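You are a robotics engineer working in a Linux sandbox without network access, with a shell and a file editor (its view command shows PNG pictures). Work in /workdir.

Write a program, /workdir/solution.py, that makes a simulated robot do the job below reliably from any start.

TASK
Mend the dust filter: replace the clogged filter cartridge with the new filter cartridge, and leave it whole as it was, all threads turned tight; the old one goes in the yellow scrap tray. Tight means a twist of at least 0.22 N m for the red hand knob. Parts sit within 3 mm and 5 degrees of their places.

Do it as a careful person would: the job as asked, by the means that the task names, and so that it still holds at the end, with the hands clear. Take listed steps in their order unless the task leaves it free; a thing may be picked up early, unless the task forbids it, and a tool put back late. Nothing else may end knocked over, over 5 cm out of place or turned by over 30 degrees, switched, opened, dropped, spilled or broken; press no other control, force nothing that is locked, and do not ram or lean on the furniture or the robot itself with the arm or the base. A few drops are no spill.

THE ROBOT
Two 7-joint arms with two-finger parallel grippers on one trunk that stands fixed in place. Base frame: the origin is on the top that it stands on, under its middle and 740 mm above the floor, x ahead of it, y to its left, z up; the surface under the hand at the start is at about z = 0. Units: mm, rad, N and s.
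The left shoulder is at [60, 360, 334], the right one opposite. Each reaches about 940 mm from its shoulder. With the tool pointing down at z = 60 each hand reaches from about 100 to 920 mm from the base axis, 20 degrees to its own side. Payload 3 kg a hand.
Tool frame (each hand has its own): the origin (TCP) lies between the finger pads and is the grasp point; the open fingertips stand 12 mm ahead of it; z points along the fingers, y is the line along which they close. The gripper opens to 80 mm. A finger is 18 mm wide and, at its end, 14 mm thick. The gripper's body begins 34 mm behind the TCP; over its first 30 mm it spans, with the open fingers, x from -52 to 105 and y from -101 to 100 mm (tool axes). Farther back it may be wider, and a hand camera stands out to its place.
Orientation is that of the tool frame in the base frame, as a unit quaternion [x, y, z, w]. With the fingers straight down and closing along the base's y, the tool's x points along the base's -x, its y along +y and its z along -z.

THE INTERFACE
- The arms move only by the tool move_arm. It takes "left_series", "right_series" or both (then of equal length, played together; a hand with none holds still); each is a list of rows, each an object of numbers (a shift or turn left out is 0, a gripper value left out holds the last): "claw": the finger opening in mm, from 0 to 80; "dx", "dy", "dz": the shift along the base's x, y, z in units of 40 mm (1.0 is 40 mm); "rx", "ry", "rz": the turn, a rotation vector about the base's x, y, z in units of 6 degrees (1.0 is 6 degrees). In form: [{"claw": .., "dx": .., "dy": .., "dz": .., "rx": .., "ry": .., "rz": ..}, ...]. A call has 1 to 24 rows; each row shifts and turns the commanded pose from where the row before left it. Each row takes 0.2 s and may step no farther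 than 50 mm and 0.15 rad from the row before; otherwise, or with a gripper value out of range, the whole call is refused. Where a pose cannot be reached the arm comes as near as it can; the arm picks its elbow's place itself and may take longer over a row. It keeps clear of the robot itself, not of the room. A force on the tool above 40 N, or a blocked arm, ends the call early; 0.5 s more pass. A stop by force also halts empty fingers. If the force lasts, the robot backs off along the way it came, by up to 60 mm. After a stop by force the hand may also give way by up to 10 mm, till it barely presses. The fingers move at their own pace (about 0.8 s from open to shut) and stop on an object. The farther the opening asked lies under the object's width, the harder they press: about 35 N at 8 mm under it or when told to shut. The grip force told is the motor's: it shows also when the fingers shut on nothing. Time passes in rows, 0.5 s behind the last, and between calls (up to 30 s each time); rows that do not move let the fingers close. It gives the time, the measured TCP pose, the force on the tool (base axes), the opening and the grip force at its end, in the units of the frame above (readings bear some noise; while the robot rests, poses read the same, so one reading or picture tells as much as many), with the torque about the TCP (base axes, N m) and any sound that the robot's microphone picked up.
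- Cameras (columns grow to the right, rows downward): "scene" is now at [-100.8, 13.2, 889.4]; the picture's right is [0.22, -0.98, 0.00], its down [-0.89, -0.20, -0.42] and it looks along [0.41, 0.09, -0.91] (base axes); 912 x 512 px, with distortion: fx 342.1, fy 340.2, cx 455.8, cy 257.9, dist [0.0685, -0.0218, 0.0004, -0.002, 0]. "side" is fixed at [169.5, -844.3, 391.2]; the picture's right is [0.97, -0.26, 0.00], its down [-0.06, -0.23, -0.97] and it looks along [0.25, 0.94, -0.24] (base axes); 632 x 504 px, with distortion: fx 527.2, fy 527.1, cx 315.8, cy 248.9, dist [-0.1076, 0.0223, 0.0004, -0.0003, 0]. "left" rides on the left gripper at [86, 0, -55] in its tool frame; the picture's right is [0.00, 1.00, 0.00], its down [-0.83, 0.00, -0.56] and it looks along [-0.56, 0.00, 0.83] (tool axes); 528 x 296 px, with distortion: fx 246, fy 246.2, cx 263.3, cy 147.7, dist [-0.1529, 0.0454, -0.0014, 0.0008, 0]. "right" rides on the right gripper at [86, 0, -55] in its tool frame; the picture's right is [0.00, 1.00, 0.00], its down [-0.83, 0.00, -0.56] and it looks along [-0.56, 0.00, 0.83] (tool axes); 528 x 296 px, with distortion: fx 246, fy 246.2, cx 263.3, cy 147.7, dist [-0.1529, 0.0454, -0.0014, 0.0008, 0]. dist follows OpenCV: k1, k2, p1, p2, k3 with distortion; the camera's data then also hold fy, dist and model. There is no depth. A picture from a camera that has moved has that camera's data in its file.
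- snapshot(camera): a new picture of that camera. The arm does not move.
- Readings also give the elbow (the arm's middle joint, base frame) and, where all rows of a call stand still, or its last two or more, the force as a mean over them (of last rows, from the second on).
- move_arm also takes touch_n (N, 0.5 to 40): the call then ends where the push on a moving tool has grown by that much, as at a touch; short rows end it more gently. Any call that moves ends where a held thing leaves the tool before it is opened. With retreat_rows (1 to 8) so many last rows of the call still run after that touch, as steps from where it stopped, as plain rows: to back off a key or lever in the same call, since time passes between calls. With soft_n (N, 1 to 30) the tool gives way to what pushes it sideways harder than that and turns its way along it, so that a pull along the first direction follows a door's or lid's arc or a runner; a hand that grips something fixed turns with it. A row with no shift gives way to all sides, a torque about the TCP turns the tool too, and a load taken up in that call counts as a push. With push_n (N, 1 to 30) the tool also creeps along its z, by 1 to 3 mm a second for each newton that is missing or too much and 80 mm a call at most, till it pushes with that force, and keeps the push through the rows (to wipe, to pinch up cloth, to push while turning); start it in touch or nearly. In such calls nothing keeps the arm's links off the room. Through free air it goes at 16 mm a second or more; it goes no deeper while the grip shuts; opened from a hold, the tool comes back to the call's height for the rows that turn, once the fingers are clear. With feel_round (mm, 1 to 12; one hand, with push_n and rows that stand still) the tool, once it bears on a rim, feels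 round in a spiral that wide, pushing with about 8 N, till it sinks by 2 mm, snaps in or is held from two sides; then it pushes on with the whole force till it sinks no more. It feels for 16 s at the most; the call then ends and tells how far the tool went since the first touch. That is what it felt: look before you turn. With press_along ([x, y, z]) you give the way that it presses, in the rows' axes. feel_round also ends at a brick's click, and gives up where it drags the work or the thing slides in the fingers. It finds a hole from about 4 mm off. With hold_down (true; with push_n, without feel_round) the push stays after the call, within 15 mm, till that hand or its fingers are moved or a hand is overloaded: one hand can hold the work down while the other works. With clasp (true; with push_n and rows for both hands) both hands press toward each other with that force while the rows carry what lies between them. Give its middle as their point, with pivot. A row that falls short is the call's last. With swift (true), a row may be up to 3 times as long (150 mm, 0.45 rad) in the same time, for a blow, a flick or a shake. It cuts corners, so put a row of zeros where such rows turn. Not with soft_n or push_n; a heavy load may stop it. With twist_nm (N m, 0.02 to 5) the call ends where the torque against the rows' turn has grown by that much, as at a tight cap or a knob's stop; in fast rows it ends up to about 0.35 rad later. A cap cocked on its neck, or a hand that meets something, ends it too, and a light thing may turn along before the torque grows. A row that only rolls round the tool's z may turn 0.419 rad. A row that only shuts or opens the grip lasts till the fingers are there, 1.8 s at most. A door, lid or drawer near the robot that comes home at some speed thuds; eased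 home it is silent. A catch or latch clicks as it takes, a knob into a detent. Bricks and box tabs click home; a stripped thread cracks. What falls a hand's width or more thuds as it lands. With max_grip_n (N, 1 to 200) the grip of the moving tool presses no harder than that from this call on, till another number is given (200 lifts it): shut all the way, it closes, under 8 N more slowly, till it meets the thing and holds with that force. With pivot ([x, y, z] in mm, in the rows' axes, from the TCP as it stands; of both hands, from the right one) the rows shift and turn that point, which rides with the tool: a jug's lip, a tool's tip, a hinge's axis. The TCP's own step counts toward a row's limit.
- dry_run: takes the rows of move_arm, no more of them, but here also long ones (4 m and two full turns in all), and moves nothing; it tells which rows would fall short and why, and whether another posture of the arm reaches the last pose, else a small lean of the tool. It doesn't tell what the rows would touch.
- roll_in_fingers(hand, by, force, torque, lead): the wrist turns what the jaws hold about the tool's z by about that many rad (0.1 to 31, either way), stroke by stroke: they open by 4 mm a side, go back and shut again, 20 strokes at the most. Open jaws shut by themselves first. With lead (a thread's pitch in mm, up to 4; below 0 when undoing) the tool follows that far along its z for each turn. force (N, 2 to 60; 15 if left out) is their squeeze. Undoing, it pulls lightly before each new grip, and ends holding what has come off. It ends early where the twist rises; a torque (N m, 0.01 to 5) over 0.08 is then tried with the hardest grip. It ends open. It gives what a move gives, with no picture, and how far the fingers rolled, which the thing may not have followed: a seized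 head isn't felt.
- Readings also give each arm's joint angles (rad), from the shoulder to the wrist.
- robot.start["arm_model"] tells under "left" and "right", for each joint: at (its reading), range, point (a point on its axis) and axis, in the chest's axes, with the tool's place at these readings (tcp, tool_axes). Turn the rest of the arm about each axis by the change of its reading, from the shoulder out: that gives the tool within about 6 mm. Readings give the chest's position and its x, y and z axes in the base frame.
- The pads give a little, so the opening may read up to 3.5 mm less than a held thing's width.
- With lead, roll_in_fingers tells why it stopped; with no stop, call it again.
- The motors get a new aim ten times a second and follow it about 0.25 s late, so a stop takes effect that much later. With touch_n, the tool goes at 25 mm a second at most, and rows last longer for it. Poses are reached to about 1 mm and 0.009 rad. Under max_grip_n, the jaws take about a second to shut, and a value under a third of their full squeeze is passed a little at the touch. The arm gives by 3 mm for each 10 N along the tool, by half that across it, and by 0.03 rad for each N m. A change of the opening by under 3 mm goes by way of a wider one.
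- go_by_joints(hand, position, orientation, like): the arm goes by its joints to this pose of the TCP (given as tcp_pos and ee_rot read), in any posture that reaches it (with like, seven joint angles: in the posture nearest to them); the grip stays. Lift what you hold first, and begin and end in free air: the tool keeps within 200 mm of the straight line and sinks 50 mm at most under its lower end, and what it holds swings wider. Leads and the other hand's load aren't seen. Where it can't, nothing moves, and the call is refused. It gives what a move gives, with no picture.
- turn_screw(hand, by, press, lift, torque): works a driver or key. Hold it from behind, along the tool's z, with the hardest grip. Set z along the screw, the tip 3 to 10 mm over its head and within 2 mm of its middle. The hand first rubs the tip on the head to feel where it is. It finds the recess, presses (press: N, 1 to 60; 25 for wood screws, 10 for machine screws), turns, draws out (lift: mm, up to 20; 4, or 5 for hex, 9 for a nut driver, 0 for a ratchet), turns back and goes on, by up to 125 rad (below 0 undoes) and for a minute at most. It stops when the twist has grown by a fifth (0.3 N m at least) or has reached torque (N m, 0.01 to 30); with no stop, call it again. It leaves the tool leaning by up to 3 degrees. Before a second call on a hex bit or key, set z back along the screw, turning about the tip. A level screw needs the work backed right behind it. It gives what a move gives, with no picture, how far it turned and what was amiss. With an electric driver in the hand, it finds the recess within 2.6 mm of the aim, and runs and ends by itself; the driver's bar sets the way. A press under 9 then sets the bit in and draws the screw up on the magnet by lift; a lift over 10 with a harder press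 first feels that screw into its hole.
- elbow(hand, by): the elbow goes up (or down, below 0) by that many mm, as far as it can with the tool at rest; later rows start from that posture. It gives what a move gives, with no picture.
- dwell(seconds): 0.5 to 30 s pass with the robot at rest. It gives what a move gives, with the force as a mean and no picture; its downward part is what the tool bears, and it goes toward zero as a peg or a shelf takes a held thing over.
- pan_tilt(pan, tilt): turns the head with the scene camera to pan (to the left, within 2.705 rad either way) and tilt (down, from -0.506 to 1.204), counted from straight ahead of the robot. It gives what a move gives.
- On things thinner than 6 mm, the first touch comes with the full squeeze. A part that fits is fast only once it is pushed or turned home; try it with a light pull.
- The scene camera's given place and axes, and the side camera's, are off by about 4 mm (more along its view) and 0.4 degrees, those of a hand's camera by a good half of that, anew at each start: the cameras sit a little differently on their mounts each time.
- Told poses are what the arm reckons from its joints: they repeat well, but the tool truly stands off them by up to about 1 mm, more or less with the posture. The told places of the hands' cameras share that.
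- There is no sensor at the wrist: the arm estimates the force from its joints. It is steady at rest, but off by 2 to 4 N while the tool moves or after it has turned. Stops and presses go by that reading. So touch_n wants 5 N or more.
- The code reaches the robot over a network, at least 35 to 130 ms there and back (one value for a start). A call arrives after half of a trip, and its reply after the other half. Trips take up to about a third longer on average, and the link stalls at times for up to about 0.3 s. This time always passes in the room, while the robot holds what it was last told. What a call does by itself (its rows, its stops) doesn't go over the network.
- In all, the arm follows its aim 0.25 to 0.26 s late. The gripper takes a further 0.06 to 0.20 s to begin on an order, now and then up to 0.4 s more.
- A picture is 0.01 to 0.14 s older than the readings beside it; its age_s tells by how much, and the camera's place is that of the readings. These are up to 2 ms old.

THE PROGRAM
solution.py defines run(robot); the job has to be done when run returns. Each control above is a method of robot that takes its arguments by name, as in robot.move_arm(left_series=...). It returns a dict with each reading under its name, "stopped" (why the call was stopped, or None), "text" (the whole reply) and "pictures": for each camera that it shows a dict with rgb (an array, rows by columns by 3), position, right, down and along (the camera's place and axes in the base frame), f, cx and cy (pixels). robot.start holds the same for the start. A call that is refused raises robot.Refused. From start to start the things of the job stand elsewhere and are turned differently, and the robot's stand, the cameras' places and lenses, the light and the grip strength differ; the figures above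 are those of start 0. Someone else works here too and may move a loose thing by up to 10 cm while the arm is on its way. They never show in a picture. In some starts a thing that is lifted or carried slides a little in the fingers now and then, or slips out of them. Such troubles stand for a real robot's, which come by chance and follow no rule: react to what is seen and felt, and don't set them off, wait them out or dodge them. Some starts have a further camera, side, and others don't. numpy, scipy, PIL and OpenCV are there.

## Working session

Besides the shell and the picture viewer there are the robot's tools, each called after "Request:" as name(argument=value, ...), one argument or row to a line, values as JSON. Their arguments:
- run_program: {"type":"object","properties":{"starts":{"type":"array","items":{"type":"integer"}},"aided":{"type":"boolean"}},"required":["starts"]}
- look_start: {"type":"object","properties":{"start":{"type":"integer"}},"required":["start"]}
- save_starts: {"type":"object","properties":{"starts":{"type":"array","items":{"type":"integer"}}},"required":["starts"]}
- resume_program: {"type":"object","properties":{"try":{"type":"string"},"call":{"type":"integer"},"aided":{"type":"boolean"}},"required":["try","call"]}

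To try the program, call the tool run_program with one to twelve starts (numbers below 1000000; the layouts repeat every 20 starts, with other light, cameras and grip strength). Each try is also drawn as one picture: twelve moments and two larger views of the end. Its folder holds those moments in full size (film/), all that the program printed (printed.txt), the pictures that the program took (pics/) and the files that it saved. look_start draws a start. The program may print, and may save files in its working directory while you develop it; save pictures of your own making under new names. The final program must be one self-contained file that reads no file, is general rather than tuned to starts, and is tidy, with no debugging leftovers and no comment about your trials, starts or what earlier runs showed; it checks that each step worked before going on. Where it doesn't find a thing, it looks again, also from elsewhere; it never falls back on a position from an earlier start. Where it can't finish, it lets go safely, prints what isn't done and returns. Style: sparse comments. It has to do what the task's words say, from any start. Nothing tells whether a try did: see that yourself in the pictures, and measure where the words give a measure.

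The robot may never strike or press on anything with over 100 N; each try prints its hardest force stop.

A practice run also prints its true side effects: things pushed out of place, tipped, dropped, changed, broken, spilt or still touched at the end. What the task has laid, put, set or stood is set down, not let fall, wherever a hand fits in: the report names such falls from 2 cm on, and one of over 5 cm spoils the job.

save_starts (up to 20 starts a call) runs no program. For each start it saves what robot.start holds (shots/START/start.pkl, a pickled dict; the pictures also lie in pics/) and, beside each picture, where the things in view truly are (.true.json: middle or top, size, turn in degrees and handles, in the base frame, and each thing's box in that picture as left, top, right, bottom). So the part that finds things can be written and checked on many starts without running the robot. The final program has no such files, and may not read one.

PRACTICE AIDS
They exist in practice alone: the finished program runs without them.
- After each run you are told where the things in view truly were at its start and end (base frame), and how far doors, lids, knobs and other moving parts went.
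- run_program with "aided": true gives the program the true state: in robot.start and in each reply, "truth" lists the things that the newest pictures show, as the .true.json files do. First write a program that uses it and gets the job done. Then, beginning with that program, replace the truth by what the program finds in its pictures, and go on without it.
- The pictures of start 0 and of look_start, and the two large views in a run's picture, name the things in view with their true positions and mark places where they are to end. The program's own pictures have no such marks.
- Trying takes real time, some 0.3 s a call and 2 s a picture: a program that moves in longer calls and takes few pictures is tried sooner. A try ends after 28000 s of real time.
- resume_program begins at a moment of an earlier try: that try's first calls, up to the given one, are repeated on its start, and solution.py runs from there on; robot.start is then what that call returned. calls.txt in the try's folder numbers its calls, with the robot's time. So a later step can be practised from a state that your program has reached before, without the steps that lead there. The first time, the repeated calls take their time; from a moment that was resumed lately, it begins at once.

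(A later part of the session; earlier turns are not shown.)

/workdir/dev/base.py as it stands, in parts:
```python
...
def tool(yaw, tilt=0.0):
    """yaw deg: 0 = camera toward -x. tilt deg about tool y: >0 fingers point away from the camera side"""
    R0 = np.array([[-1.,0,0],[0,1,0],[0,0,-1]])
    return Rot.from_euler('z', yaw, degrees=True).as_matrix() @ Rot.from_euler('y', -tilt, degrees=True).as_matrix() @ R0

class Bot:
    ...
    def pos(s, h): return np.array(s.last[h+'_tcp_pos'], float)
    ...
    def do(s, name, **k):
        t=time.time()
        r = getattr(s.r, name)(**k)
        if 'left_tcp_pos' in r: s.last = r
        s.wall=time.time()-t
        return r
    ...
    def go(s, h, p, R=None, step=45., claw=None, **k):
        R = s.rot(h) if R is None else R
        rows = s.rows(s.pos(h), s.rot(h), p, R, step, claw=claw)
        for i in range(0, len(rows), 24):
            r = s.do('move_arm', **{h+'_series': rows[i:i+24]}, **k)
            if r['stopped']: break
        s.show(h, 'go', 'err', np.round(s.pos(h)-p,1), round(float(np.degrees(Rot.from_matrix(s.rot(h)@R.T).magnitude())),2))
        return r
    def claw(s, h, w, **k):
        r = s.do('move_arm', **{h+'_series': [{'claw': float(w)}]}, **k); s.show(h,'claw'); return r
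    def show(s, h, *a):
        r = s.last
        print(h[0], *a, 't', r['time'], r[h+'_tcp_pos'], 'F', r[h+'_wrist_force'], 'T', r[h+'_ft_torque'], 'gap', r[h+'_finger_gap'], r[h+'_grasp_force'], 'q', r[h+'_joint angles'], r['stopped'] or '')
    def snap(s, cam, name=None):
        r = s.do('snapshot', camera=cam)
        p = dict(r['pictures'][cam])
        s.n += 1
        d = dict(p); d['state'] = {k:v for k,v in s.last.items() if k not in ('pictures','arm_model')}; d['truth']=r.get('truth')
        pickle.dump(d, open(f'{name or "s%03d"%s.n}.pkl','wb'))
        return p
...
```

Request:
run_program(
  starts=[0],
  aided=true,
)

```text
start 0: the program ran to its end; ended at 23 s after 21 calls; force stops 0; side effects: none; picture: runs/002_start0/film.png
truly, at the start (base frame, mm): new filter cartridge middle [254.0, -293.0, 38.0], turned -88.0 degrees; filter bowl middle [327.0, 12.0, 94.0], turned -90.0 degrees; red hand knob middle [327.0, 11.0, 160.0], turned -90.0 degrees; clogged filter cartridge middle [327.0, 12.0, 78.0], turned -90.0 degrees; tray top [316.0, 268.0, 4.0], turned -107.0 degrees; leaflet middle [608.0, -29.0, 133.0], turned -91.0 degrees
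truly, at the end (base frame, mm): new filter cartridge middle [254.0, -293.0, 38.0], turned -88.0 degrees; filter bowl middle [327.0, 12.0, 94.0], turned -90.0 degrees; red hand knob middle [327.0, 11.0, 160.0], turned -90.0 degrees; clogged filter cartridge middle [327.0, 12.0, 78.0], turned -90.0 degrees; tray top [316.0, 268.0, 4.0], turned -107.0 degrees; leaflet middle [608.0, -29.0, 133.0], turned -91.0 degrees; yellow scrap tray middle [316.0, 268.0, 18.0], turned -107.0 degrees
0.276, -0.229, 0.159, 2.147, 0.037, 1.218, 0.419]
right_elbow: [64.1, -345.1, 660.0]
right joints allow a turn about the tool's z of: [1.745, -4.189]
chest position: [0.1, -0.0, 334.0]
chest axes: [[1.0, -0.0001, 0.0], [0.0001, 1.0, 0.0], [0.0, 0.0, 1.0]]
head pan, tilt: [0.22, 1.143] ['stopped', 'text', 'time', 'left_tcp_pos', 'left_ee_rot', 'left_wrist_force', 'left_ft_torque', 'left_finger_gap', 'left_grasp_force', 'left_joint angles', 'left_elbow', 'right_tcp_pos', 'right_ee_rot', 'right_wrist_force', 'right_ft_torque', 'right_finger_gap', 'right_grasp_force', 'right_joint angles', 'right_elbow', "right joints allow a turn about the tool's z of", 'chest position', 'chest axes', 'head pan, tilt', 'truth', 'pictures'] [] 1.0067164897918701
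r go err [ 0.  -0.7  0.1] 0.2 t 3.4 [327.0, 11.3, 330.1] F [0.0, -0.4, -0.4] T [-0.06, -0.11, 0.15] gap 79.9 0.0 q [0.468, -0.297, 0.456, 2.365, 0.147, 1.049, 0.833] 
0.9670090675354004
taken ['stopped', 'text', 'taken', 'truth', 'pictures']
r go err [0.5 0.5 0.2] 0.66 t 4.9 [327.5, 12.5, 230.2] F [-1.0, 2.0, 1.5] T [-0.17, -0.18, -0.06] gap 79.9 0.0 q [0.452, -0.127, 0.496, 2.489, 0.094, 0.775, 0.867] 
r go err [ 0.1 -0.3  0.6] 0.16 t 5.8 [327.1, 11.7, 192.6] F [0.4, 0.5, 2.0] T [-0.14, -0.05, 0.1] gap 79.9 0.1 q [0.443, -0.045, 0.508, 2.524, 0.037, 0.656, 0.922] 
r go err [ 0.4 -0.6  0.1] 0.36 t 9.0 [327.4, 11.4, 192.1] F [0.5, -1.1, -4.6] T [-0.04, 0.06, 0.01] gap 79.9 0.0 q [0.487, -0.042, 0.461, 2.522, 0.037, 0.661, -0.649] 
r go err [ 0.2 -0.5  0.1] 0.54 t 12.1 [327.2, 11.5, 192.1] F [-1.0, -1.8, -4.6] T [-0.04, -0.12, -0.35] gap 79.9 0.2 q [0.532, -0.044, 0.415, 2.525, 0.038, 0.654, -2.229] 
r go err [ 0.3 -0.7  0.1] 0.69 t 16.3 [327.3, 11.3, 192.1] F [0.1, 0.0, -1.3] T [-0.11, -0.11, -0.1] gap 79.9 0.0 q [0.468, -0.042, 0.48, 2.522, 0.042, 0.661, 0.14] 
r go err [-0.2 -0.1  0.5] 0.18 t 17.2 [326.8, 11.9, 165.5] F [-0.2, 0.0, -1.1] T [-0.16, 0.02, -0.08] gap 79.9 0.0 q [0.464, 0.026, 0.482, 2.538, -0.023, 0.579, 0.176] 
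r go err [-0.4  0.1 -0.9] 0.29 t 18.4 [326.6, 12.1, 219.1] F [0.5, -0.7, -3.1] T [-0.14, 0.05, 0.03] gap 79.9 0.0 q [0.473, -0.11, 0.48, 2.508, 0.077, 0.73, 0.105] 
r go err [ 0.2 -0.2 -0.1] 0.26 t 21.6 [267.2, -48.2, 199.9] F [-0.2, 1.4, -1.5] T [-0.37, 0.01, 0.09] gap 79.9 0.0 q [0.168, -0.592, 1.225, 2.908, 1.553, 0.236, -0.831] 
r go err [0.4 0.8 0. ] 0.35 t 22.7 [267.4, -47.2, 150.0] F [1.0, 1.9, -1.5] T [-0.26, -0.03, 0.08] gap 79.9 0.1 q [-0.18, -0.555, 1.581, 2.806, 2.026, 0.239, -1.25]
```

```bash
cd /workdir; ls -R runs/002_start0 | head -60; cat runs/002_start0/calls.txt | cut -c1-200 | head -8; cat > dev/sheet.py <<'EOF'
import sys, pickle, glob, cv2, numpy as np
def load(f):
    if f.endswith('.pkl'): return pickle.load(open(f,'rb'))['rgb'][:,:,::-1].copy()
    return cv2.imread(f)
def sheet(files, out, cols=3, scale=1.0, crop=None):
    ims=[]
    for f in files:
        im=load(f) if isinstance(f,str) else f
        if crop: im=im[crop[1]:crop[3],crop[0]:crop[2]]
        im=cv2.resize(im,None,fx=scale,fy=scale,interpolation=cv2.INTER_CUBIC if scale>1 else cv2.INTER_AREA)
        if isinstance(f,str): cv2.putText(im,'/'.join(f.split('/')[-3:])[-34:],(3,12),0,0.4,(0,255,255),1)
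        ims.append(im)
    h=max(i.shape[0] for i in ims); w=max(i.shape[1] for i in ims)
    rows=(len(ims)+cols-1)//cols
    W=np.zeros((rows*h,cols*w,3),np.uint8)
    for k,i in enumerate(ims): W[(k//cols)*h:(k//cols)*h+i.shape[0],(k%cols)*w:(k%cols)*w+i.shape[1]]=i
    cv2.imwrite(out,W)
if __name__=='__main__':
    sheet(sys.argv[4:], sys.argv[1], int(sys.argv[2]), float(sys.argv[3]))
EOF
python3 dev/sheet.py v/a.png 3 1.0 $(find runs/002_start0 -name 's0*.pkl' | sort)
```

```text
runs/002_start0:
calls.txt
film
film.png
pics
printed.txt
s001.pkl
s002.pkl
s003.pkl
s004.pkl
s005.pkl
s006.pkl
s007.pkl
s008.pkl
s009.pkl
solution.py

runs/002_start0/film:
00_0s.png
01_0s.png
02_4s.png
03_4s.png
04_9s.png
05_9s.png
06_16s.png
07_16s.png
08_22s.png
09_22s.png
10_23s.png
11_23s.png

runs/002_start0/pics:
000_left.json
000_left.png
000_right.json
000_right.png
000_scene.json
000_scene.png
000_side.json
000_side.png
003_right.json
003_right.png
004_scene.json
004_scene.png
006_right.json
006_right.png
008_right.json
008_right.png
011_right.json
011_right.png
013_right.json
013_right.png
016_right.json
016_right.png
018_right.json
018_right.png
022_right.json
022_right.png
024_right.json
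024_right.png
1 1.4 s move_arm
2 3.4 s move_arm
3 3.5 s snapshot
4 3.6 s snapshot
5 4.9 s move_arm
6 5.0 s snapshot
7 5.8 s move_arm
8 5.9 s snapshot
```

View /workdir/v/a.png

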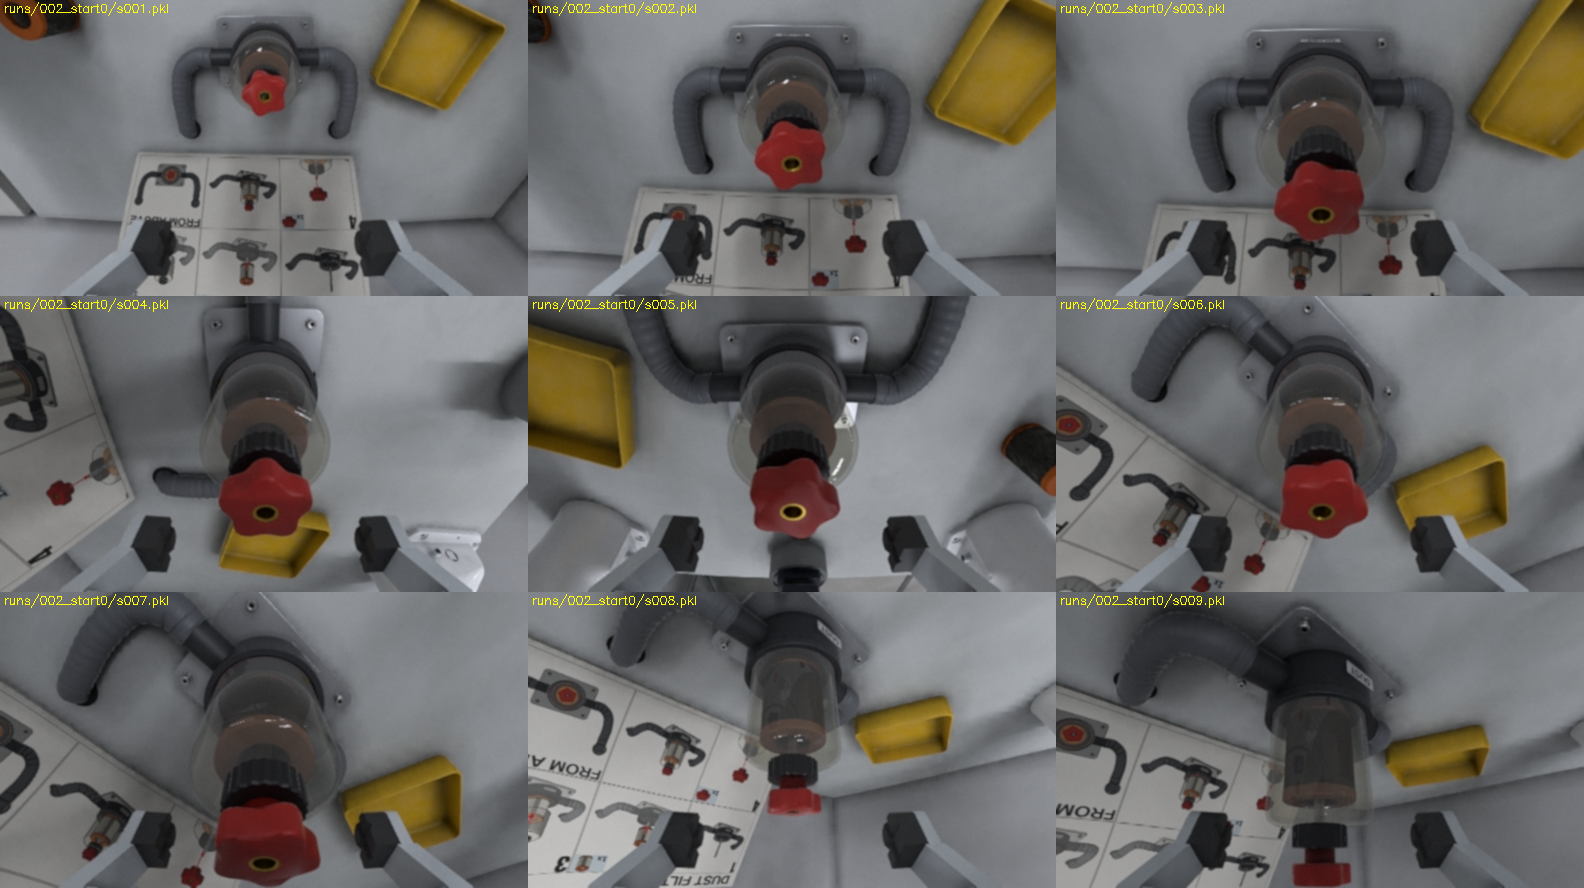

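```bash
cd /workdir; cat > dev/cam.py <<'EOF'
import pickle, numpy as np, cv2, json
class Cam:
    def __init__(s,p):
        s.p=p; s.rgb=p['rgb']; s.o=np.array(p['position'],float); s.R=np.array([p['right'],p['down'],p['along']],float)
        s.K=np.array([[p['f'],0,p['cx']],[0,p.get('fy',p['f']),p['cy']],[0,0,1.]]); s.d=np.array(p.get('dist',[0]*5),float)
    def px(s,P):
        P=np.asarray(P,float); q=(P-s.o)@s.R.T; x=q[...,0]/q[...,2]; y=q[...,1]/q[...,2]
        k1,k2,p1,p2,k3=s.d; r=x*x+y*y; g=1+r*(k1+r*(k2+r*k3))
        u=x*g+2*p1*x*y+p2*(r+2*x*x); v=y*g+p1*(r+2*y*y)+2*p2*x*y
        return np.stack([u*s.K[0,0]+s.K[0,2],v*s.K[1,1]+s.K[1,2]],-1)
    def ray(s,uv):
        n=cv2.undistortPointsIter(np.array(uv,float).reshape(-1,1,2),s.K,s.d,None,None,(3,30,1e-8)).reshape(-1,2)
        return np.c_[n,np.ones(len(n))]@s.R
    def onz(s,uv,z):
        d=s.ray(uv); return s.o+d*((z-s.o[2])/d[:,2])[:,None]
    def sample(s,P):
        m=s.px(P).astype(np.float32); return cv2.remap(s.rgb,m[...,0],m[...,1],cv2.INTER_CUBIC)
def L(f):
    if f.endswith('.pkl'): return Cam(pickle.load(open(f,'rb')))
    p=json.load(open(f[:-4]+'.json')); p['rgb']=cv2.imread(f)[:,:,::-1].copy(); return Cam(p)
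def side(c,xy,z0,z1,w=50,k=6,gain=1.5):
    v=np.r_[xy,0]-c.o; v[2]=0; v/=np.linalg.norm(v); e=np.array([v[1],-v[0],0])
    a=np.arange(-w,w,1/k); z=np.arange(z1,z0,-1/k)
    P=np.r_[xy,0]+a[None,:,None]*e+z[:,None,None]*np.array([0,0,1])
    im=cv2.convertScaleAbs(c.sample(P)[:,:,::-1],alpha=gain)
    for zz in range(int(z0)//10*10+10,int(z1),10):
        y=int((z1-zz)*k); cv2.line(im,(0,y),(25,y),(0,255,255),1); cv2.line(im,(w*k-5,y),(w*k+5,y),(0,255,255),1);cv2.putText(im,str(zz),(26,y+4),0,0.4,(0,255,255))
    for aa in range(-w//10*10,w,10):
        x=int((aa+w)*k); cv2.line(im,(x,0),(x,12),(0,255,255),1)
    return im
def top(c,xy,z,w=30,k=8,gain=1.5):
    a=np.arange(-w,w,1/k)
    P=np.stack(np.broadcast_arrays(xy[0]+a[None,:],xy[1]-a[:,None],z),-1)
    im=cv2.convertScaleAbs(c.sample(P)[:,:,::-1],alpha=gain)
    for r in range(5,w,5): cv2.circle(im,(w*k,w*k),r*k,(0,255,255) if r%10==0 else (0,128,0),1)
    return im
EOF
python3 -c "
import sys; sys.path.insert(0,'dev')
from cam import *; from sheet import sheet
d='runs/002_start0/'
sheet([side(L(d+f's00{i}.pkl'),[327,12],30,180,50,5) for i in (8,9)]+[np.vstack([top(L(d+f's00{i}.pkl'),[327,12],172,25,7) for i in (3,5)])],'v/a.png',3)
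"
```

```text
(no output)
```

View /workdir/v/a.png

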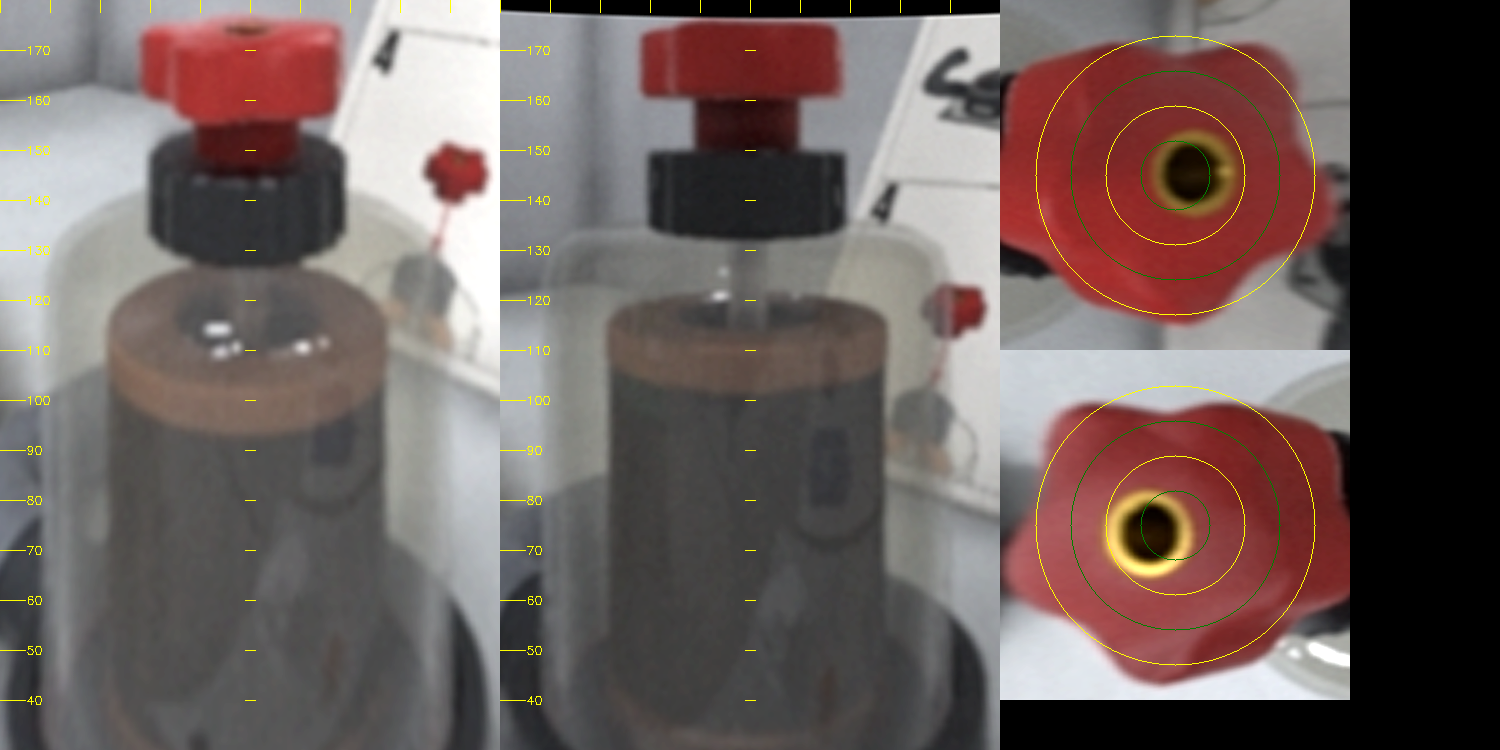

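```bash
cd /workdir; cat > dev/e2.py <<'EOF'
def tr(b, r, names=('red hand knob',)):
    t=r.get('truth'); t=t['things'] if isinstance(t,dict) else t
    for x in t or []:
        if any(n in x['name'] for n in names): print('   TRUTH', {k:v for k,v in x.items() if k not in('box','size')})
def run(robot):
    b = Bot(robot); h='right'
    c = np.array([327,12,0.])
    b.go(h, [500,-150,400], tool(0))
    b.go(h, c+[0,0,230], tool(90),claw=60)
    b.go(h, c+[0,0,166], tool(90), step=15)
    b.go(h, c+[0,0,166], tool(90))
    for i in range(5):
        r=b.do('roll_in_fingers', hand=h, by=-6.28, force=30, lead=-1.25)
        print([l for l in r['text'].split('\n') if not l.startswith(('left','right_','chest','head'))], [k for k in r if not k.startswith(('left','right_','chest','head'))])
        b.show(h,'roll')
        b.snap(h); tr(b, b.do('snapshot',camera='side'))
        if r[h+'_grasp_force']>3: break
    b.go(h, b.pos(h)+[0,0,30], step=10, touch_n=10)
    b.snap(h); tr(b, b.do('snapshot',camera='side'))
EOF
cat dev/base.py dev/e2.py > solution.py
```

```text
(no output)
```

Request:
run_program(
  starts=[0],
  aided=true,
)

```text
start 0: the program ran to its end; ended at 202 s after 22 calls; force stops 0; side effects: none; picture: runs/003_start0/film.png
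truly, at the start (base frame, mm): new filter cartridge middle [254.0, -293.0, 38.0], turned -88.0 degrees; filter bowl middle [327.0, 12.0, 94.0], turned -90.0 degrees; red hand knob middle [327.0, 11.0, 160.0], turned -90.0 degrees; clogged filter cartridge middle [327.0, 12.0, 78.0], turned -90.0 degrees; tray top [316.0, 268.0, 4.0], turned -107.0 degrees; leaflet middle [608.0, -29.0, 133.0], turned -91.0 degrees
truly, at the end (base frame, mm): new filter cartridge middle [254.0, -293.0, 38.0], turned -88.0 degrees; filter bowl middle [327.0, 12.0, 94.0], turned -90.0 degrees; red hand knob middle [327.0, 11.0, 166.0], turned -91.0 degrees; clogged filter cartridge middle [327.0, 12.0, 78.0], turned -90.0 degrees; tray top [316.0, 268.0, 4.0], turned -107.0 degrees; leaflet middle [608.0, -29.0, 133.0], turned -91.0 degrees; yellow scrap tray middle [316.0, 268.0, 18.0], turned -107.0 degrees
0.323, 2.536, -0.01, 0.585, -0.618] 
r go err [ 0.8 -0.2  0.2] 0.44 t 6.9 [327.8, 11.8, 166.2] F [-0.1, -0.8, -2.6] T [-0.13, -0.06, -0.2] gap 60.1 0.1 q [0.621, 0.023, 0.323, 2.536, -0.01, 0.585, -0.611] 
['time: 44.8', 'fingers rolled: -6.283', 'strokes: 4'] ['stopped', 'text', 'time', 'fingers rolled', 'strokes', 'truth', 'pictures']
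r roll t 44.8 [327.3, 11.7, 167.5] F [-1.9, 0.1, -3.6] T [-0.18, -0.16, -0.13] gap 64.0 0.1 q [0.55, 0.017, 0.394, 2.543, 0.009, 0.572, -0.625] 
   TRUTH {'name': 'red hand knob', 'centre': [327.0, 11.0, 161.0], 'yaw': -90.0, 'tilt': 0, 'foot_top_z': [149.0, 173.0]}
['time: 82.5', 'fingers rolled: -6.283', 'strokes: 4'] ['stopped', 'text', 'time', 'fingers rolled', 'strokes', 'truth', 'pictures']
r roll t 82.5 [327.2, 12.2, 169.0] F [-0.4, -0.6, -3.3] T [-0.1, -0.06, -0.11] gap 63.7 0.0 q [0.511, 0.016, 0.431, 2.538, 0.037, 0.585, -0.653] 
   TRUTH {'name': 'red hand knob', 'centre': [327.0, 11.0, 163.0], 'yaw': -91.0, 'tilt': 0, 'foot_top_z': [151.0, 175.0]}
['time: 121.6', 'fingers rolled: -6.283', 'strokes: 4'] ['stopped', 'text', 'time', 'fingers rolled', 'strokes', 'truth', 'pictures']
r roll t 121.6 [327.0, 11.6, 170.3] F [-0.6, -1.1, -4.3] T [0.02, 0.02, -0.21] gap 63.7 0.1 q [0.487, 0.014, 0.454, 2.534, 0.038, 0.599, -0.658] 
   TRUTH {'name': 'red hand knob', 'centre': [327.0, 11.0, 164.0], 'yaw': -91.0, 'tilt': 0, 'foot_top_z': [152.0, 176.0]}
['time: 160.8', 'fingers rolled: -6.283', 'strokes: 4'] ['stopped', 'text', 'time', 'fingers rolled', 'strokes', 'truth', 'pictures']
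r roll t 160.8 [327.2, 12.1, 171.8] F [-0.3, -0.4, -3.6] T [-0.25, -0.2, 0.05] gap 63.7 0.2 q [0.471, 0.01, 0.471, 2.534, 0.04, 0.599, -0.66] 
   TRUTH {'name': 'red hand knob', 'centre': [327.0, 11.0, 165.0], 'yaw': -91.0, 'tilt': 0, 'foot_top_z': [153.0, 177.0]}
['time: 199.7', 'fingers rolled: -6.283', 'strokes: 4'] ['stopped', 'text', 'time', 'fingers rolled', 'strokes', 'truth', 'pictures']
r roll t 199.7 [327.1, 12.1, 172.9] F [0.0, -1.9, -5.3] T [0.08, -0.02, -0.16] gap 63.7 0.1 q [0.464, 0.007, 0.478, 2.531, 0.042, 0.606, -0.661] 
   TRUTH {'name': 'red hand knob', 'centre': [327.0, 11.0, 166.0], 'yaw': -91.0, 'tilt': 0, 'foot_top_z': [154.0, 178.0]}
r go err [ 0.   0.  -0.1] 0.16 t 201.7 [327.1, 12.1, 202.8] F [0.0, 1.9, 0.1] T [-0.24, 0.02, 0.07] gap 63.7 0.1 q [0.469, -0.068, 0.476, 2.515, 0.091, 0.691, -0.696] 
   TRUTH {'name': 'red hand knob', 'centre': [327.0, 11.0, 166.0], 'yaw': -91.0, 'tilt': 0, 'foot_top_z': [154.0, 178.0]}
```

```bash
cd /workdir; cat $(ls -d runs/* | tail -1)/printed.txt
```

```text
r go err [-0.9 -0.3  0.2] 0.26 t 1.4 [499.1, -150.3, 400.2] F [0.6, 0.9, -0.4] T [-0.19, -0.19, 0.08] gap 79.9 0.1 q [0.274, -0.23, 0.157, 2.147, 0.037, 1.22, 0.417] 
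r go err [ 0.6  0.3 -1.1] 0.66 t 4.4 [327.6, 12.3, 228.9] F [0.3, -1.2, -2.1] T [-0.14, 0.0, 0.03] gap 60.1 0.1 q [0.632, -0.117, 0.319, 2.489, 0.044, 0.771, -0.66] 
r go err [ 0.6 -0.2  0.2] 0.23 t 6.0 [327.6, 11.8, 166.2] F [0.4, -0.6, -2.1] T [-0.13, 0.06, -0.17] gap 60.1 0.1 q [0.621, 0.023, 0.323, 2.536, -0.01, 0.585, -0.618] 
r go err [ 0.8 -0.2  0.2] 0.44 t 6.9 [327.8, 11.8, 166.2] F [-0.1, -0.8, -2.6] T [-0.13, -0.06, -0.2] gap 60.1 0.1 q [0.621, 0.023, 0.323, 2.536, -0.01, 0.585, -0.611] 
['time: 44.8', 'fingers rolled: -6.283', 'strokes: 4'] ['stopped', 'text', 'time', 'fingers rolled', 'strokes', 'truth', 'pictures']
r roll t 44.8 [327.3, 11.7, 167.5] F [-1.9, 0.1, -3.6] T [-0.18, -0.16, -0.13] gap 64.0 0.1 q [0.55, 0.017, 0.394, 2.543, 0.009, 0.572, -0.625] 
   TRUTH {'name': 'red hand knob', 'centre': [327.0, 11.0, 161.0], 'yaw': -90.0, 'tilt': 0, 'foot_top_z': [149.0, 173.0]}
['time: 82.5', 'fingers rolled: -6.283', 'strokes: 4'] ['stopped', 'text', 'time', 'fingers rolled', 'strokes', 'truth', 'pictures']
r roll t 82.5 [327.2, 12.2, 169.0] F [-0.4, -0.6, -3.3] T [-0.1, -0.06, -0.11] gap 63.7 0.0 q [0.511, 0.016, 0.431, 2.538, 0.037, 0.585, -0.653] 
   TRUTH {'name': 'red hand knob', 'centre': [327.0, 11.0, 163.0], 'yaw': -91.0, 'tilt': 0, 'foot_top_z': [151.0, 175.0]}
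['time: 121.6', 'fingers rolled: -6.283', 'strokes: 4'] ['stopped', 'text', 'time', 'fingers rolled', 'strokes', 'truth', 'pictures']
r roll t 121.6 [327.0, 11.6, 170.3] F [-0.6, -1.1, -4.3] T [0.02, 0.02, -0.21] gap 63.7 0.1 q [0.487, 0.014, 0.454, 2.534, 0.038, 0.599, -0.658] 
   TRUTH {'name': 'red hand knob', 'centre': [327.0, 11.0, 164.0], 'yaw': -91.0, 'tilt': 0, 'foot_top_z': [152.0, 176.0]}
['time: 160.8', 'fingers rolled: -6.283', 'strokes: 4'] ['stopped', 'text', 'time', 'fingers rolled', 'strokes', 'truth', 'pictures']
r roll t 160.8 [327.2, 12.1, 171.8] F [-0.3, -0.4, -3.6] T [-0.25, -0.2, 0.05] gap 63.7 0.2 q [0.471, 0.01, 0.471, 2.534, 0.04, 0.599, -0.66] 
   TRUTH {'name': 'red hand knob', 'centre': [327.0, 11.0, 165.0], 'yaw': -91.0, 'tilt': 0, 'foot_top_z': [153.0, 177.0]}
['time: 199.7', 'fingers rolled: -6.283', 'strokes: 4'] ['stopped', 'text', 'time', 'fingers rolled', 'strokes', 'truth', 'pictures']
r roll t 199.7 [327.1, 12.1, 172.9] F [0.0, -1.9, -5.3] T [0.08, -0.02, -0.16] gap 63.7 0.1 q [0.464, 0.007, 0.478, 2.531, 0.042, 0.606, -0.661] 
   TRUTH {'name': 'red hand knob', 'centre': [327.0, 11.0, 166.0], 'yaw': -91.0, 'tilt': 0, 'foot_top_z': [154.0, 178.0]}
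r go err [ 0.   0.  -0.1] 0.16 t 201.7 [327.1, 12.1, 202.8] F [0.0, 1.9, 0.1] T [-0.24, 0.02, 0.07] gap 63.7 0.1 q [0.469, -0.068, 0.476, 2.515, 0.091, 0.691, -0.696] 
   TRUTH {'name': 'red hand knob', 'centre': [327.0, 11.0, 166.0], 'yaw': -91.0, 'tilt': 0, 'foot_top_z': [154.0, 178.0]}
```

```bash
cd /workdir; cat runs/003_start0/calls.txt | tail -8; cat >> dev/base.py <<'EOF'
def tr(b, r, names=('red hand knob',)):
    t=r.get('truth'); t=t['things'] if isinstance(t,dict) else t
    for x in t or []:
        if any(n in x['name'] for n in names): print('   TRUTH', {k:v for k,v in x.items() if k not in('box','size')})
def extra(r):
    print('   ',[l for l in r['text'].split('\n') if not l.startswith(('left','right','chest','head','time'))])
EOF
cat > dev/e3.py <<'EOF'
def run(robot):
    b = Bot(robot); h='right'
    c = np.array([327,12,0.])
    for i in range(12):
        t=time.time()
        r=b.do('roll_in_fingers', hand=h, by=-3.14, force=30, lead=-1.25)
        extra(r)
        b.show(h,'roll', round(b.wall,1))
        tr(b, b.do('snapshot',camera='side'))
        if r[h+'_grasp_force']>3: break
    b.snap(h)
    b.go(h, b.pos(h)+[0,0,30], step=10, touch_n=10)
    b.snap(h); tr(b, b.do('snapshot',camera='side'))
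EOF
cat dev/base.py dev/e3.py > solution.py
```

```text
15 160.9 s snapshot
16 161.0 s snapshot
17 199.7 s roll_in_fingers
18 199.8 s snapshot
19 199.9 s snapshot
20 201.7 s move_arm
21 201.8 s snapshot
22 202.0 s snapshot
```

Request:
resume_program(
  try="003_start0",
  call=17,
  aided=true,
)

```text
start 0: the program ran to its end; ended at 258 s after 10 calls; force stops 0; side effects: df nut is still touched; picture: runs/004_start0/film.png
truly, at the start (base frame, mm): new filter cartridge middle [254.0, -293.0, 38.0], turned -88.0 degrees; filter bowl middle [327.0, 12.0, 94.0], turned -90.0 degrees; red hand knob middle [327.0, 11.0, 160.0], turned -90.0 degrees; clogged filter cartridge middle [327.0, 12.0, 78.0], turned -90.0 degrees; tray top [316.0, 268.0, 4.0], turned -107.0 degrees; leaflet middle [608.0, -29.0, 133.0], turned -91.0 degrees
truly, at the end (base frame, mm): new filter cartridge middle [254.0, -293.0, 38.0], turned -88.0 degrees; filter bowl middle [327.0, 12.0, 94.0], turned -90.0 degrees; red hand knob middle [328.0, 12.0, 205.0], turned 50.0 degrees; clogged filter cartridge middle [327.0, 12.0, 78.0], turned -90.0 degrees; tray top [316.0, 268.0, 4.0], turned -107.0 degrees; leaflet middle [608.0, -29.0, 133.0], turned -91.0 degrees; yellow scrap tray middle [316.0, 268.0, 18.0], turned -107.0 degrees
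    ['fingers rolled: -3.142', 'strokes: 3']
r roll 17.7 t 223.2 [327.3, 11.3, 173.6] F [-0.4, -0.7, -4.1] T [-0.09, -0.24, -0.14] gap 63.7 0.2 q [0.466, 0.007, 0.475, 2.527, 0.056, 0.62, -0.677] 
   TRUTH {'name': 'red hand knob', 'centre': [327.0, 13.0, 167.0], 'yaw': 89.0, 'tilt': 0, 'foot_top_z': [155.0, 179.0]}
    ['fingers rolled: -3.142', 'strokes: 3']
r roll 16.6 t 246.8 [327.2, 11.3, 174.5] F [-0.8, -0.3, -3.8] T [-0.12, -0.02, -0.21] gap 63.7 0.1 q [0.468, 0.009, 0.469, 2.519, 0.073, 0.635, -0.703] 
   TRUTH {'name': 'red hand knob', 'centre': [327.0, 11.0, 168.0], 'yaw': -90.0, 'tilt': 0, 'foot_top_z': [156.0, 180.0]}
    ['fingers rolled: -2.443', 'strokes: 2', 'stopped: it has come off its thread and is still held']
r roll 7.5 t 255.9 [328.5, 11.6, 181.0] F [-1.3, -1.6, -5.8] T [0.03, -0.1, -0.35] gap 41.9 27.5 q [0.454, -0.005, 0.482, 2.513, 0.086, 0.656, -3.159] it has come off its thread and is still held
   TRUTH {'name': 'red hand knob', 'centre': [328.0, 12.0, 174.0], 'yaw': 50.0, 'tilt': 5, 'foot_top_z': [160.0, 188.0]}
r go err [ 0.3 -0.1  0.9] 0.15 t 258.0 [328.8, 11.5, 211.9] F [0.6, 0.6, -1.6] T [-0.18, -0.07, 0.06] gap 41.6 34.7 q [0.457, -0.08, 0.476, 2.492, 0.126, 0.745, -3.187] 
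   TRUTH {'name': 'red hand knob', 'centre': [328.0, 12.0, 205.0], 'yaw': 50.0, 'tilt': 5, 'foot_top_z': [190.0, 219.0]}
```

```bash
cd /workdir; cat $(ls -d runs/* | tail -1)/printed.txt | cut -c1-150
```

```text
    ['fingers rolled: -3.142', 'strokes: 3']
r roll 17.7 t 223.2 [327.3, 11.3, 173.6] F [-0.4, -0.7, -4.1] T [-0.09, -0.24, -0.14] gap 63.7 0.2 q [0.466, 0.007, 0.475, 2.527, 0.056, 0.62, -0.677]
   TRUTH {'name': 'red hand knob', 'centre': [327.0, 13.0, 167.0], 'yaw': 89.0, 'tilt': 0, 'foot_top_z': [155.0, 179.0]}
    ['fingers rolled: -3.142', 'strokes: 3']
r roll 16.6 t 246.8 [327.2, 11.3, 174.5] F [-0.8, -0.3, -3.8] T [-0.12, -0.02, -0.21] gap 63.7 0.1 q [0.468, 0.009, 0.469, 2.519, 0.073, 0.635, -0.703
   TRUTH {'name': 'red hand knob', 'centre': [327.0, 11.0, 168.0], 'yaw': -90.0, 'tilt': 0, 'foot_top_z': [156.0, 180.0]}
    ['fingers rolled: -2.443', 'strokes: 2', 'stopped: it has come off its thread and is still held']
r roll 7.5 t 255.9 [328.5, 11.6, 181.0] F [-1.3, -1.6, -5.8] T [0.03, -0.1, -0.35] gap 41.9 27.5 q [0.454, -0.005, 0.482, 2.513, 0.086, 0.656, -3.159]
   TRUTH {'name': 'red hand knob', 'centre': [328.0, 12.0, 174.0], 'yaw': 50.0, 'tilt': 5, 'foot_top_z': [160.0, 188.0]}
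r go err [ 0.3 -0.1  0.9] 0.15 t 258.0 [328.8, 11.5, 211.9] F [0.6, 0.6, -1.6] T [-0.18, -0.07, 0.06] gap 41.6 34.7 q [0.457, -0.08, 0.476, 2.492, 0.1
   TRUTH {'name': 'red hand knob', 'centre': [328.0, 12.0, 205.0], 'yaw': 50.0, 'tilt': 5, 'foot_top_z': [190.0, 219.0]}
```

```bash
cd /workdir; cat > dev/e4.py <<'EOF'
def run(robot):
    b = Bot(robot); h='right'
    c = np.array([327,12,0.])
    ALL=('knob','bowl','clogged')
    b.snap(h)
    b.go(h, [380,-260,220], tool(0))
    b.snap(h)
    b.go(h, [380,-260,45], tool(0))
    b.go(h, [380,-260,10], tool(0), step=3, touch_n=6)
    b.snap(h); tr(b, b.do('snapshot',camera='side'))
    b.claw(h,70)
    b.go(h, [380,-260,70], tool(0)); b.snap(h); tr(b, b.do('snapshot',camera='side'))
    b.go(h, [380,-260,220], tool(0))
    b.go(h, c+[-60,-60,200], tool(45,30))
    b.go(h, c+[-60,-60,150], tool(45,30)); b.snap(h)
    b.go(h, c+[-60,-60,200], tool(45,30))
    b.go(h, c+[0,0,200], tool(0)); b.snap(h)
    b.go(h, c+[0,0,170], tool(0)); b.snap(h)
    b.go(h, c+[0,0,146], tool(0), step=5, touch_n=8); b.snap(h)
    b.claw(h,0); b.snap(h); extra(b.do('dwell',seconds=0.5)); b.show(h)
    b.go(h, c+[0,0,166], tool(0), step=5); b.snap(h); extra(b.do('dwell',seconds=0.5)); b.show(h)
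    b.go(h, c+[0,0,290], tool(0), step=15); b.snap(h); tr(b, b.do('snapshot',camera='side'),ALL)
    b.go(h, [300,-170,290], tool(0)); b.snap(h)
    b.go(h, [300,-170,120], tool(0))
    b.go(h, [300,-170,95], tool(0), step=3, touch_n=6);b.snap(h)
    b.claw(h,70)
    b.go(h, [300,-170,150], tool(0)); b.snap(h); tr(b, b.do('snapshot',camera='side'),ALL)
    b.go(h, [300,-170,220], tool(0)); b.snap(h)
    b.go(h, c+[-60,-60,200], tool(45,30)); b.snap(h)
    b.go(h, c+[-60,-60,150], tool(45,30)); b.snap(h)
    b.go(h, c+[-60,-60,200], tool(45,30))
    b.go(h, c+[0,0,200], tool(0)); b.snap(h)
    b.go(h, c+[0,0,170], tool(0)); b.snap(h)
    b.go(h, c+[0,0,110], tool(0), step=3, touch_n=6,claw=80); b.snap(h)
EOF
cat dev/base.py dev/e4.py > solution.py; tail -3 runs/004_start0/calls.txt
```

```text
25 258.0 s move_arm
26 258.1 s snapshot
27 258.3 s snapshot
```

Request:
resume_program(
  try="004_start0",
  call=25,
  aided=true,
)

```text
start 0: the program ran to its end; ended at 310 s after 60 calls; force stops 0; side effects: none; picture: runs/005_start0/film.png
truly, at the start (base frame, mm): new filter cartridge middle [254.0, -293.0, 38.0], turned -88.0 degrees; filter bowl middle [327.0, 12.0, 94.0], turned -90.0 degrees; red hand knob middle [327.0, 11.0, 160.0], turned -90.0 degrees; clogged filter cartridge middle [327.0, 12.0, 78.0], turned -90.0 degrees; tray top [316.0, 268.0, 4.0], turned -107.0 degrees; leaflet middle [608.0, -29.0, 133.0], turned -91.0 degrees
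truly, at the end (base frame, mm): new filter cartridge middle [244.0, -303.0, 38.0], turned -82.0 degrees; filter bowl middle [327.0, 12.0, 94.0], turned -90.0 degrees; red hand knob middle [297.0, -297.0, 16.0], turned -173.0 degrees; clogged filter cartridge middle [327.0, 12.0, 78.0], turned -90.0 degrees; tray top [316.0, 268.0, 4.0], turned -107.0 degrees; yellow scrap tray middle [316.0, 268.0, 18.0], turned -107.0 degrees; leaflet middle [608.0, -29.0, 133.0], turned -91.0 degrees
90.0, 'tilt': 0, 'foot_top_z': [40.0, 115.0]}
r go err [  4.3 119.8 -98.1] 44.06 t 288.6 [304.3, -50.2, 191.9] F [-0.4, 0.4, 0.5] T [-0.05, 0.15, 0.11] gap 0.0 27.4 q [2.466, -1.712, -1.351, 2.559, -1.48, 1.906, -3.643] 
r go err [  2.7 118.4  71.5] 43.82 t 289.5 [302.7, -51.6, 191.5] F [0.2, 1.6, 0.9] T [-0.15, 0.22, 0.02] gap 0.0 27.2 q [2.463, -1.723, -1.351, 2.569, -1.491, 1.915, -3.646] 
r go err [ -4.2 114.9  91.8] 43.31 t 292.6 [295.8, -55.1, 186.8] F [0.6, -0.4, 0.4] T [0.02, 0.02, 0.0] gap 0.0 26.9 q [2.457, -1.717, -1.361, 2.588, -1.491, 1.911, -3.639] 
r claw t 294.3 [295.9, -55.1, 186.8] F [0.5, -0.6, 0.5] T [0.05, 0.01, -0.05] gap 69.6 0.0 q [2.456, -1.717, -1.363, 2.588, -1.491, 1.911, -3.639] 
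r go err [ -5.  114.   36.7] 42.81 t 295.1 [295.0, -56.0, 186.7] F [-0.1, 0.0, 0.1] T [0.0, -0.01, -0.11] gap 69.6 0.0 q [2.452, -1.719, -1.361, 2.594, -1.491, 1.909, -3.648] 
   TRUTH {'name': 'filter bowl', 'centre': [327.0, 12.0, 94.0], 'yaw': -90.0, 'tilt': 0, 'foot_top_z': [40.0, 148.0]}
   TRUTH {'name': 'red hand knob', 'centre': [297.0, -297.0, 16.0], 'yaw': -173.0, 'tilt': 44, 'foot_top_z': [-12.0, 43.0]}
   TRUTH {'name': 'clogged filter cartridge', 'centre': [327.0, 12.0, 78.0], 'yaw': -90.0, 'tilt': 0, 'foot_top_z': [40.0, 115.0]}
r go err [ -6.1 113.5 -33.3] 42.91 t 296.2 [293.9, -56.5, 186.7] F [0.1, -0.2, -0.1] T [0.02, -0.03, -0.17] gap 69.6 0.1 q [2.452, -1.717, -1.361, 2.595, -1.489, 1.909, -3.646] 
r go err [ 25.9  -8.5 -13.4] 90.45 t 297.2 [292.9, -56.5, 186.6] F [-0.1, -0.4, 0.3] T [0.02, 0.0, -0.09] gap 69.6 0.1 q [2.45, -1.716, -1.361, 2.602, -1.494, 1.908, -3.641] 
r go err [24.7 -8.1 36.5] 90.0 t 298.3 [291.7, -56.1, 186.5] F [-0.1, -0.3, 0.6] T [0.07, -0.05, -0.01] gap 69.6 0.0 q [2.463, -1.724, -1.36, 2.599, -1.496, 1.925, -3.643] 
r go err [ 23.8  -7.4 -13. ] 89.27 t 299.2 [290.8, -55.4, 187.0] F [-1.0, -0.8, 0.2] T [0.05, -0.14, 0.07] gap 69.6 0.2 q [2.464, -1.719, -1.358, 2.604, -1.501, 1.922, -3.646] 
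r go err [-36.3 -66.1 -12.6] 42.21 t 300.1 [290.7, -54.1, 187.4] F [-1.5, -1.1, -0.4] T [0.21, -0.19, -0.05] gap 69.6 0.1 q [2.47, -1.717, -1.358, 2.599, -1.497, 1.922, -3.643] 
r go err [-37.3 -65.   17.4] 41.74 t 301.0 [289.7, -53.0, 187.4] F [-1.0, -1.8, -0.1] T [0.22, -0.04, 0.07] gap 69.6 0.1 q [2.473, -1.716, -1.358, 2.597, -1.497, 1.92, -3.648] 
r go err [-64.6 -24.2  51.5] 36.29 t 309.6 [262.4, -12.2, 161.5] F [-0.5, 0.3, 0.6] T [0.09, 0.11, -0.01] gap 79.5 0.1 q [2.637, -1.723, -1.428, 2.552, -1.587, 1.92, -3.641]
```

```bash
cd /workdir; d=$(ls -d runs/* | tail -1); cat $d/printed.txt | sed 's/ q \[[^]]*\]//' | cut -c1-170; python3 dev/sheet.py v/a.png 4 0.85 $d/s0*.pkl
```

```text
r go err [-24.7 125.5  -4.8] 59.62 t 261.5 [355.3, -134.5, 215.2] F [1.9, 2.8, 2.7] T [-0.33, 0.03, 0.31] gap 41.6 34.5 
r go err [-24.6 125.5 169.3] 59.09 t 262.4 [355.4, -134.5, 214.3] F [1.9, 2.4, 3.2] T [-0.26, 0.08, 0.2] gap 41.6 34.4 
r go err [-29.6 125.5 196.6] 58.86 t 266.6 [350.4, -134.5, 206.6] F [-0.1, -0.3, 0.0] T [0.03, -0.02, 0.01] gap 41.6 34.1 
   TRUTH {'name': 'red hand knob', 'centre': [350.0, -134.0, 200.0], 'yaw': 120.0, 'tilt': 5, 'foot_top_z': [186.0, 213.0]}
r claw t 268.0 [350.4, -134.5, 206.5] F [-0.2, -0.1, 0.0] T [-0.05, -0.04, 0.06] gap 69.6 0.1 
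r go err [-30.2 125.2 135.4] 58.35 t 268.8 [349.8, -134.8, 205.4] F [-0.4, 0.0, -0.4] T [0.01, -0.12, 0.04] gap 69.6 0.2 
   TRUTH {'name': 'red hand knob', 'centre': [297.0, -297.0, 16.0], 'yaw': -173.0, 'tilt': 44, 'foot_top_z': [-12.0, 43.0]}
r go err [-30.9 124.8 -14.2] 58.35 t 269.9 [349.1, -135.2, 205.8] F [-0.3, -0.2, -0.8] T [0.06, -0.06, 0.05] gap 69.6 0.0 
r go err [ 80.8 -85.9   6. ] 106.1 t 270.7 [347.8, -133.9, 206.0] F [-0.2, -1.0, 0.2] T [0.02, -0.01, 0.08] gap 69.6 0.0 
r go err [ 80.6 -84.7  55.8] 106.1 t 271.6 [347.6, -132.7, 205.8] F [-0.1, -1.3, 0.4] T [0.01, -0.02, 0.08] gap 69.6 0.0 
r go err [ 79.1 -83.9   6. ] 105.51 t 272.5 [346.1, -131.9, 206.0] F [0.0, -1.6, 0.4] T [-0.05, 0.0, 0.08] gap 69.6 0.0 
r go err [  17.6 -141.1    6.6] 57.02 t 273.3 [344.6, -129.1, 206.6] F [0.3, -2.1, -0.2] T [0.06, 0.03, 0.07] gap 69.6 0.1 
r go err [  17.  -138.    35.8] 56.51 t 274.3 [344.0, -126.0, 205.8] F [0.5, -2.2, 0.6] T [0.12, 0.08, 0.17] gap 69.6 0.0 
r go err [-21.  -64.5  43.5] 44.67 t 281.8 [306.0, -52.5, 189.5] F [0.0, -0.7, 1.2] T [-0.01, 0.27, 0.1] gap 69.6 0.2 
r claw t 283.4 [305.9, -52.6, 189.4] F [-0.2, -0.4, 1.6] T [0.02, 0.35, 0.14] gap 0.0 27.3 
    []
r t 284.6 [305.9, -52.6, 189.4] F [-0.3, -0.2, 1.5] T [0.03, 0.33, 0.12] gap 0.0 26.7 
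r go err [-21.3 -63.6  23.4] 44.67 t 285.4 [305.7, -51.6, 189.4] F [-0.8, -0.6, 1.3] T [0.12, 0.27, 0.12] gap 0.0 27.2 
    []
r t 286.7 [305.6, -51.7, 189.4] F [-0.6, -0.3, 1.4] T [0.09, 0.28, 0.15] gap 0.0 27.4 
r go err [-22.6 -62.5 -98.9] 44.06 t 287.5 [304.4, -50.5, 191.1] F [-0.3, -0.2, 0.6] T [-0.02, 0.17, 0.1] gap 0.0 27.2 
   TRUTH {'name': 'filter bowl', 'centre': [327.0, 12.0, 94.0], 'yaw': -90.0, 'tilt': 0, 'foot_top_z': [40.0, 148.0]}
   TRUTH {'name': 'red hand knob', 'centre': [297.0, -297.0, 16.0], 'yaw': -173.0, 'tilt': 44, 'foot_top_z': [-12.0, 43.0]}
   TRUTH {'name': 'clogged filter cartridge', 'centre': [327.0, 12.0, 78.0], 'yaw': -90.0, 'tilt': 0, 'foot_top_z': [40.0, 115.0]}
r go err [  4.3 119.8 -98.1] 44.06 t 288.6 [304.3, -50.2, 191.9] F [-0.4, 0.4, 0.5] T [-0.05, 0.15, 0.11] gap 0.0 27.4 
r go err [  2.7 118.4  71.5] 43.82 t 289.5 [302.7, -51.6, 191.5] F [0.2, 1.6, 0.9] T [-0.15, 0.22, 0.02] gap 0.0 27.2 
r go err [ -4.2 114.9  91.8] 43.31 t 292.6 [295.8, -55.1, 186.8] F [0.6, -0.4, 0.4] T [0.02, 0.02, 0.0] gap 0.0 26.9 
r claw t 294.3 [295.9, -55.1, 186.8] F [0.5, -0.6, 0.5] T [0.05, 0.01, -0.05] gap 69.6 0.0 
r go err [ -5.  114.   36.7] 42.81 t 295.1 [295.0, -56.0, 186.7] F [-0.1, 0.0, 0.1] T [0.0, -0.01, -0.11] gap 69.6 0.0 
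   TRUTH {'name': 'filter bowl', 'centre': [327.0, 12.0, 94.0], 'yaw': -90.0, 'tilt': 0, 'foot_top_z': [40.0, 148.0]}
   TRUTH {'name': 'red hand knob', 'centre': [297.0, -297.0, 16.0], 'yaw': -173.0, 'tilt': 44, 'foot_top_z': [-12.0, 43.0]}
   TRUTH {'name': 'clogged filter cartridge', 'centre': [327.0, 12.0, 78.0], 'yaw': -90.0, 'tilt': 0, 'foot_top_z': [40.0, 115.0]}
r go err [ -6.1 113.5 -33.3] 42.91 t 296.2 [293.9, -56.5, 186.7] F [0.1, -0.2, -0.1] T [0.02, -0.03, -0.17] gap 69.6 0.1 
r go err [ 25.9  -8.5 -13.4] 90.45 t 297.2 [292.9, -56.5, 186.6] F [-0.1, -0.4, 0.3] T [0.02, 0.0, -0.09] gap 69.6 0.1 
r go err [24.7 -8.1 36.5] 90.0 t 298.3 [291.7, -56.1, 186.5] F [-0.1, -0.3, 0.6] T [0.07, -0.05, -0.01] gap 69.6 0.0 
r go err [ 23.8  -7.4 -13. ] 89.27 t 299.2 [290.8, -55.4, 187.0] F [-1.0, -0.8, 0.2] T [0.05, -0.14, 0.07] gap 69.6 0.2 
r go err [-36.3 -66.1 -12.6] 42.21 t 300.1 [290.7, -54.1, 187.4] F [-1.5, -1.1, -0.4] T [0.21, -0.19, -0.05] gap 69.6 0.1 
r go err [-37.3 -65.   17.4] 41.74 t 301.0 [289.7, -53.0, 187.4] F [-1.0, -1.8, -0.1] T [0.22, -0.04, 0.07] gap 69.6 0.1 
r go err [-64.6 -24.2  51.5] 36.29 t 309.6 [262.4, -12.2, 161.5] F [-0.5, 0.3, 0.6] T [0.09, 0.11, -0.01] gap 79.5 0.1 
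```

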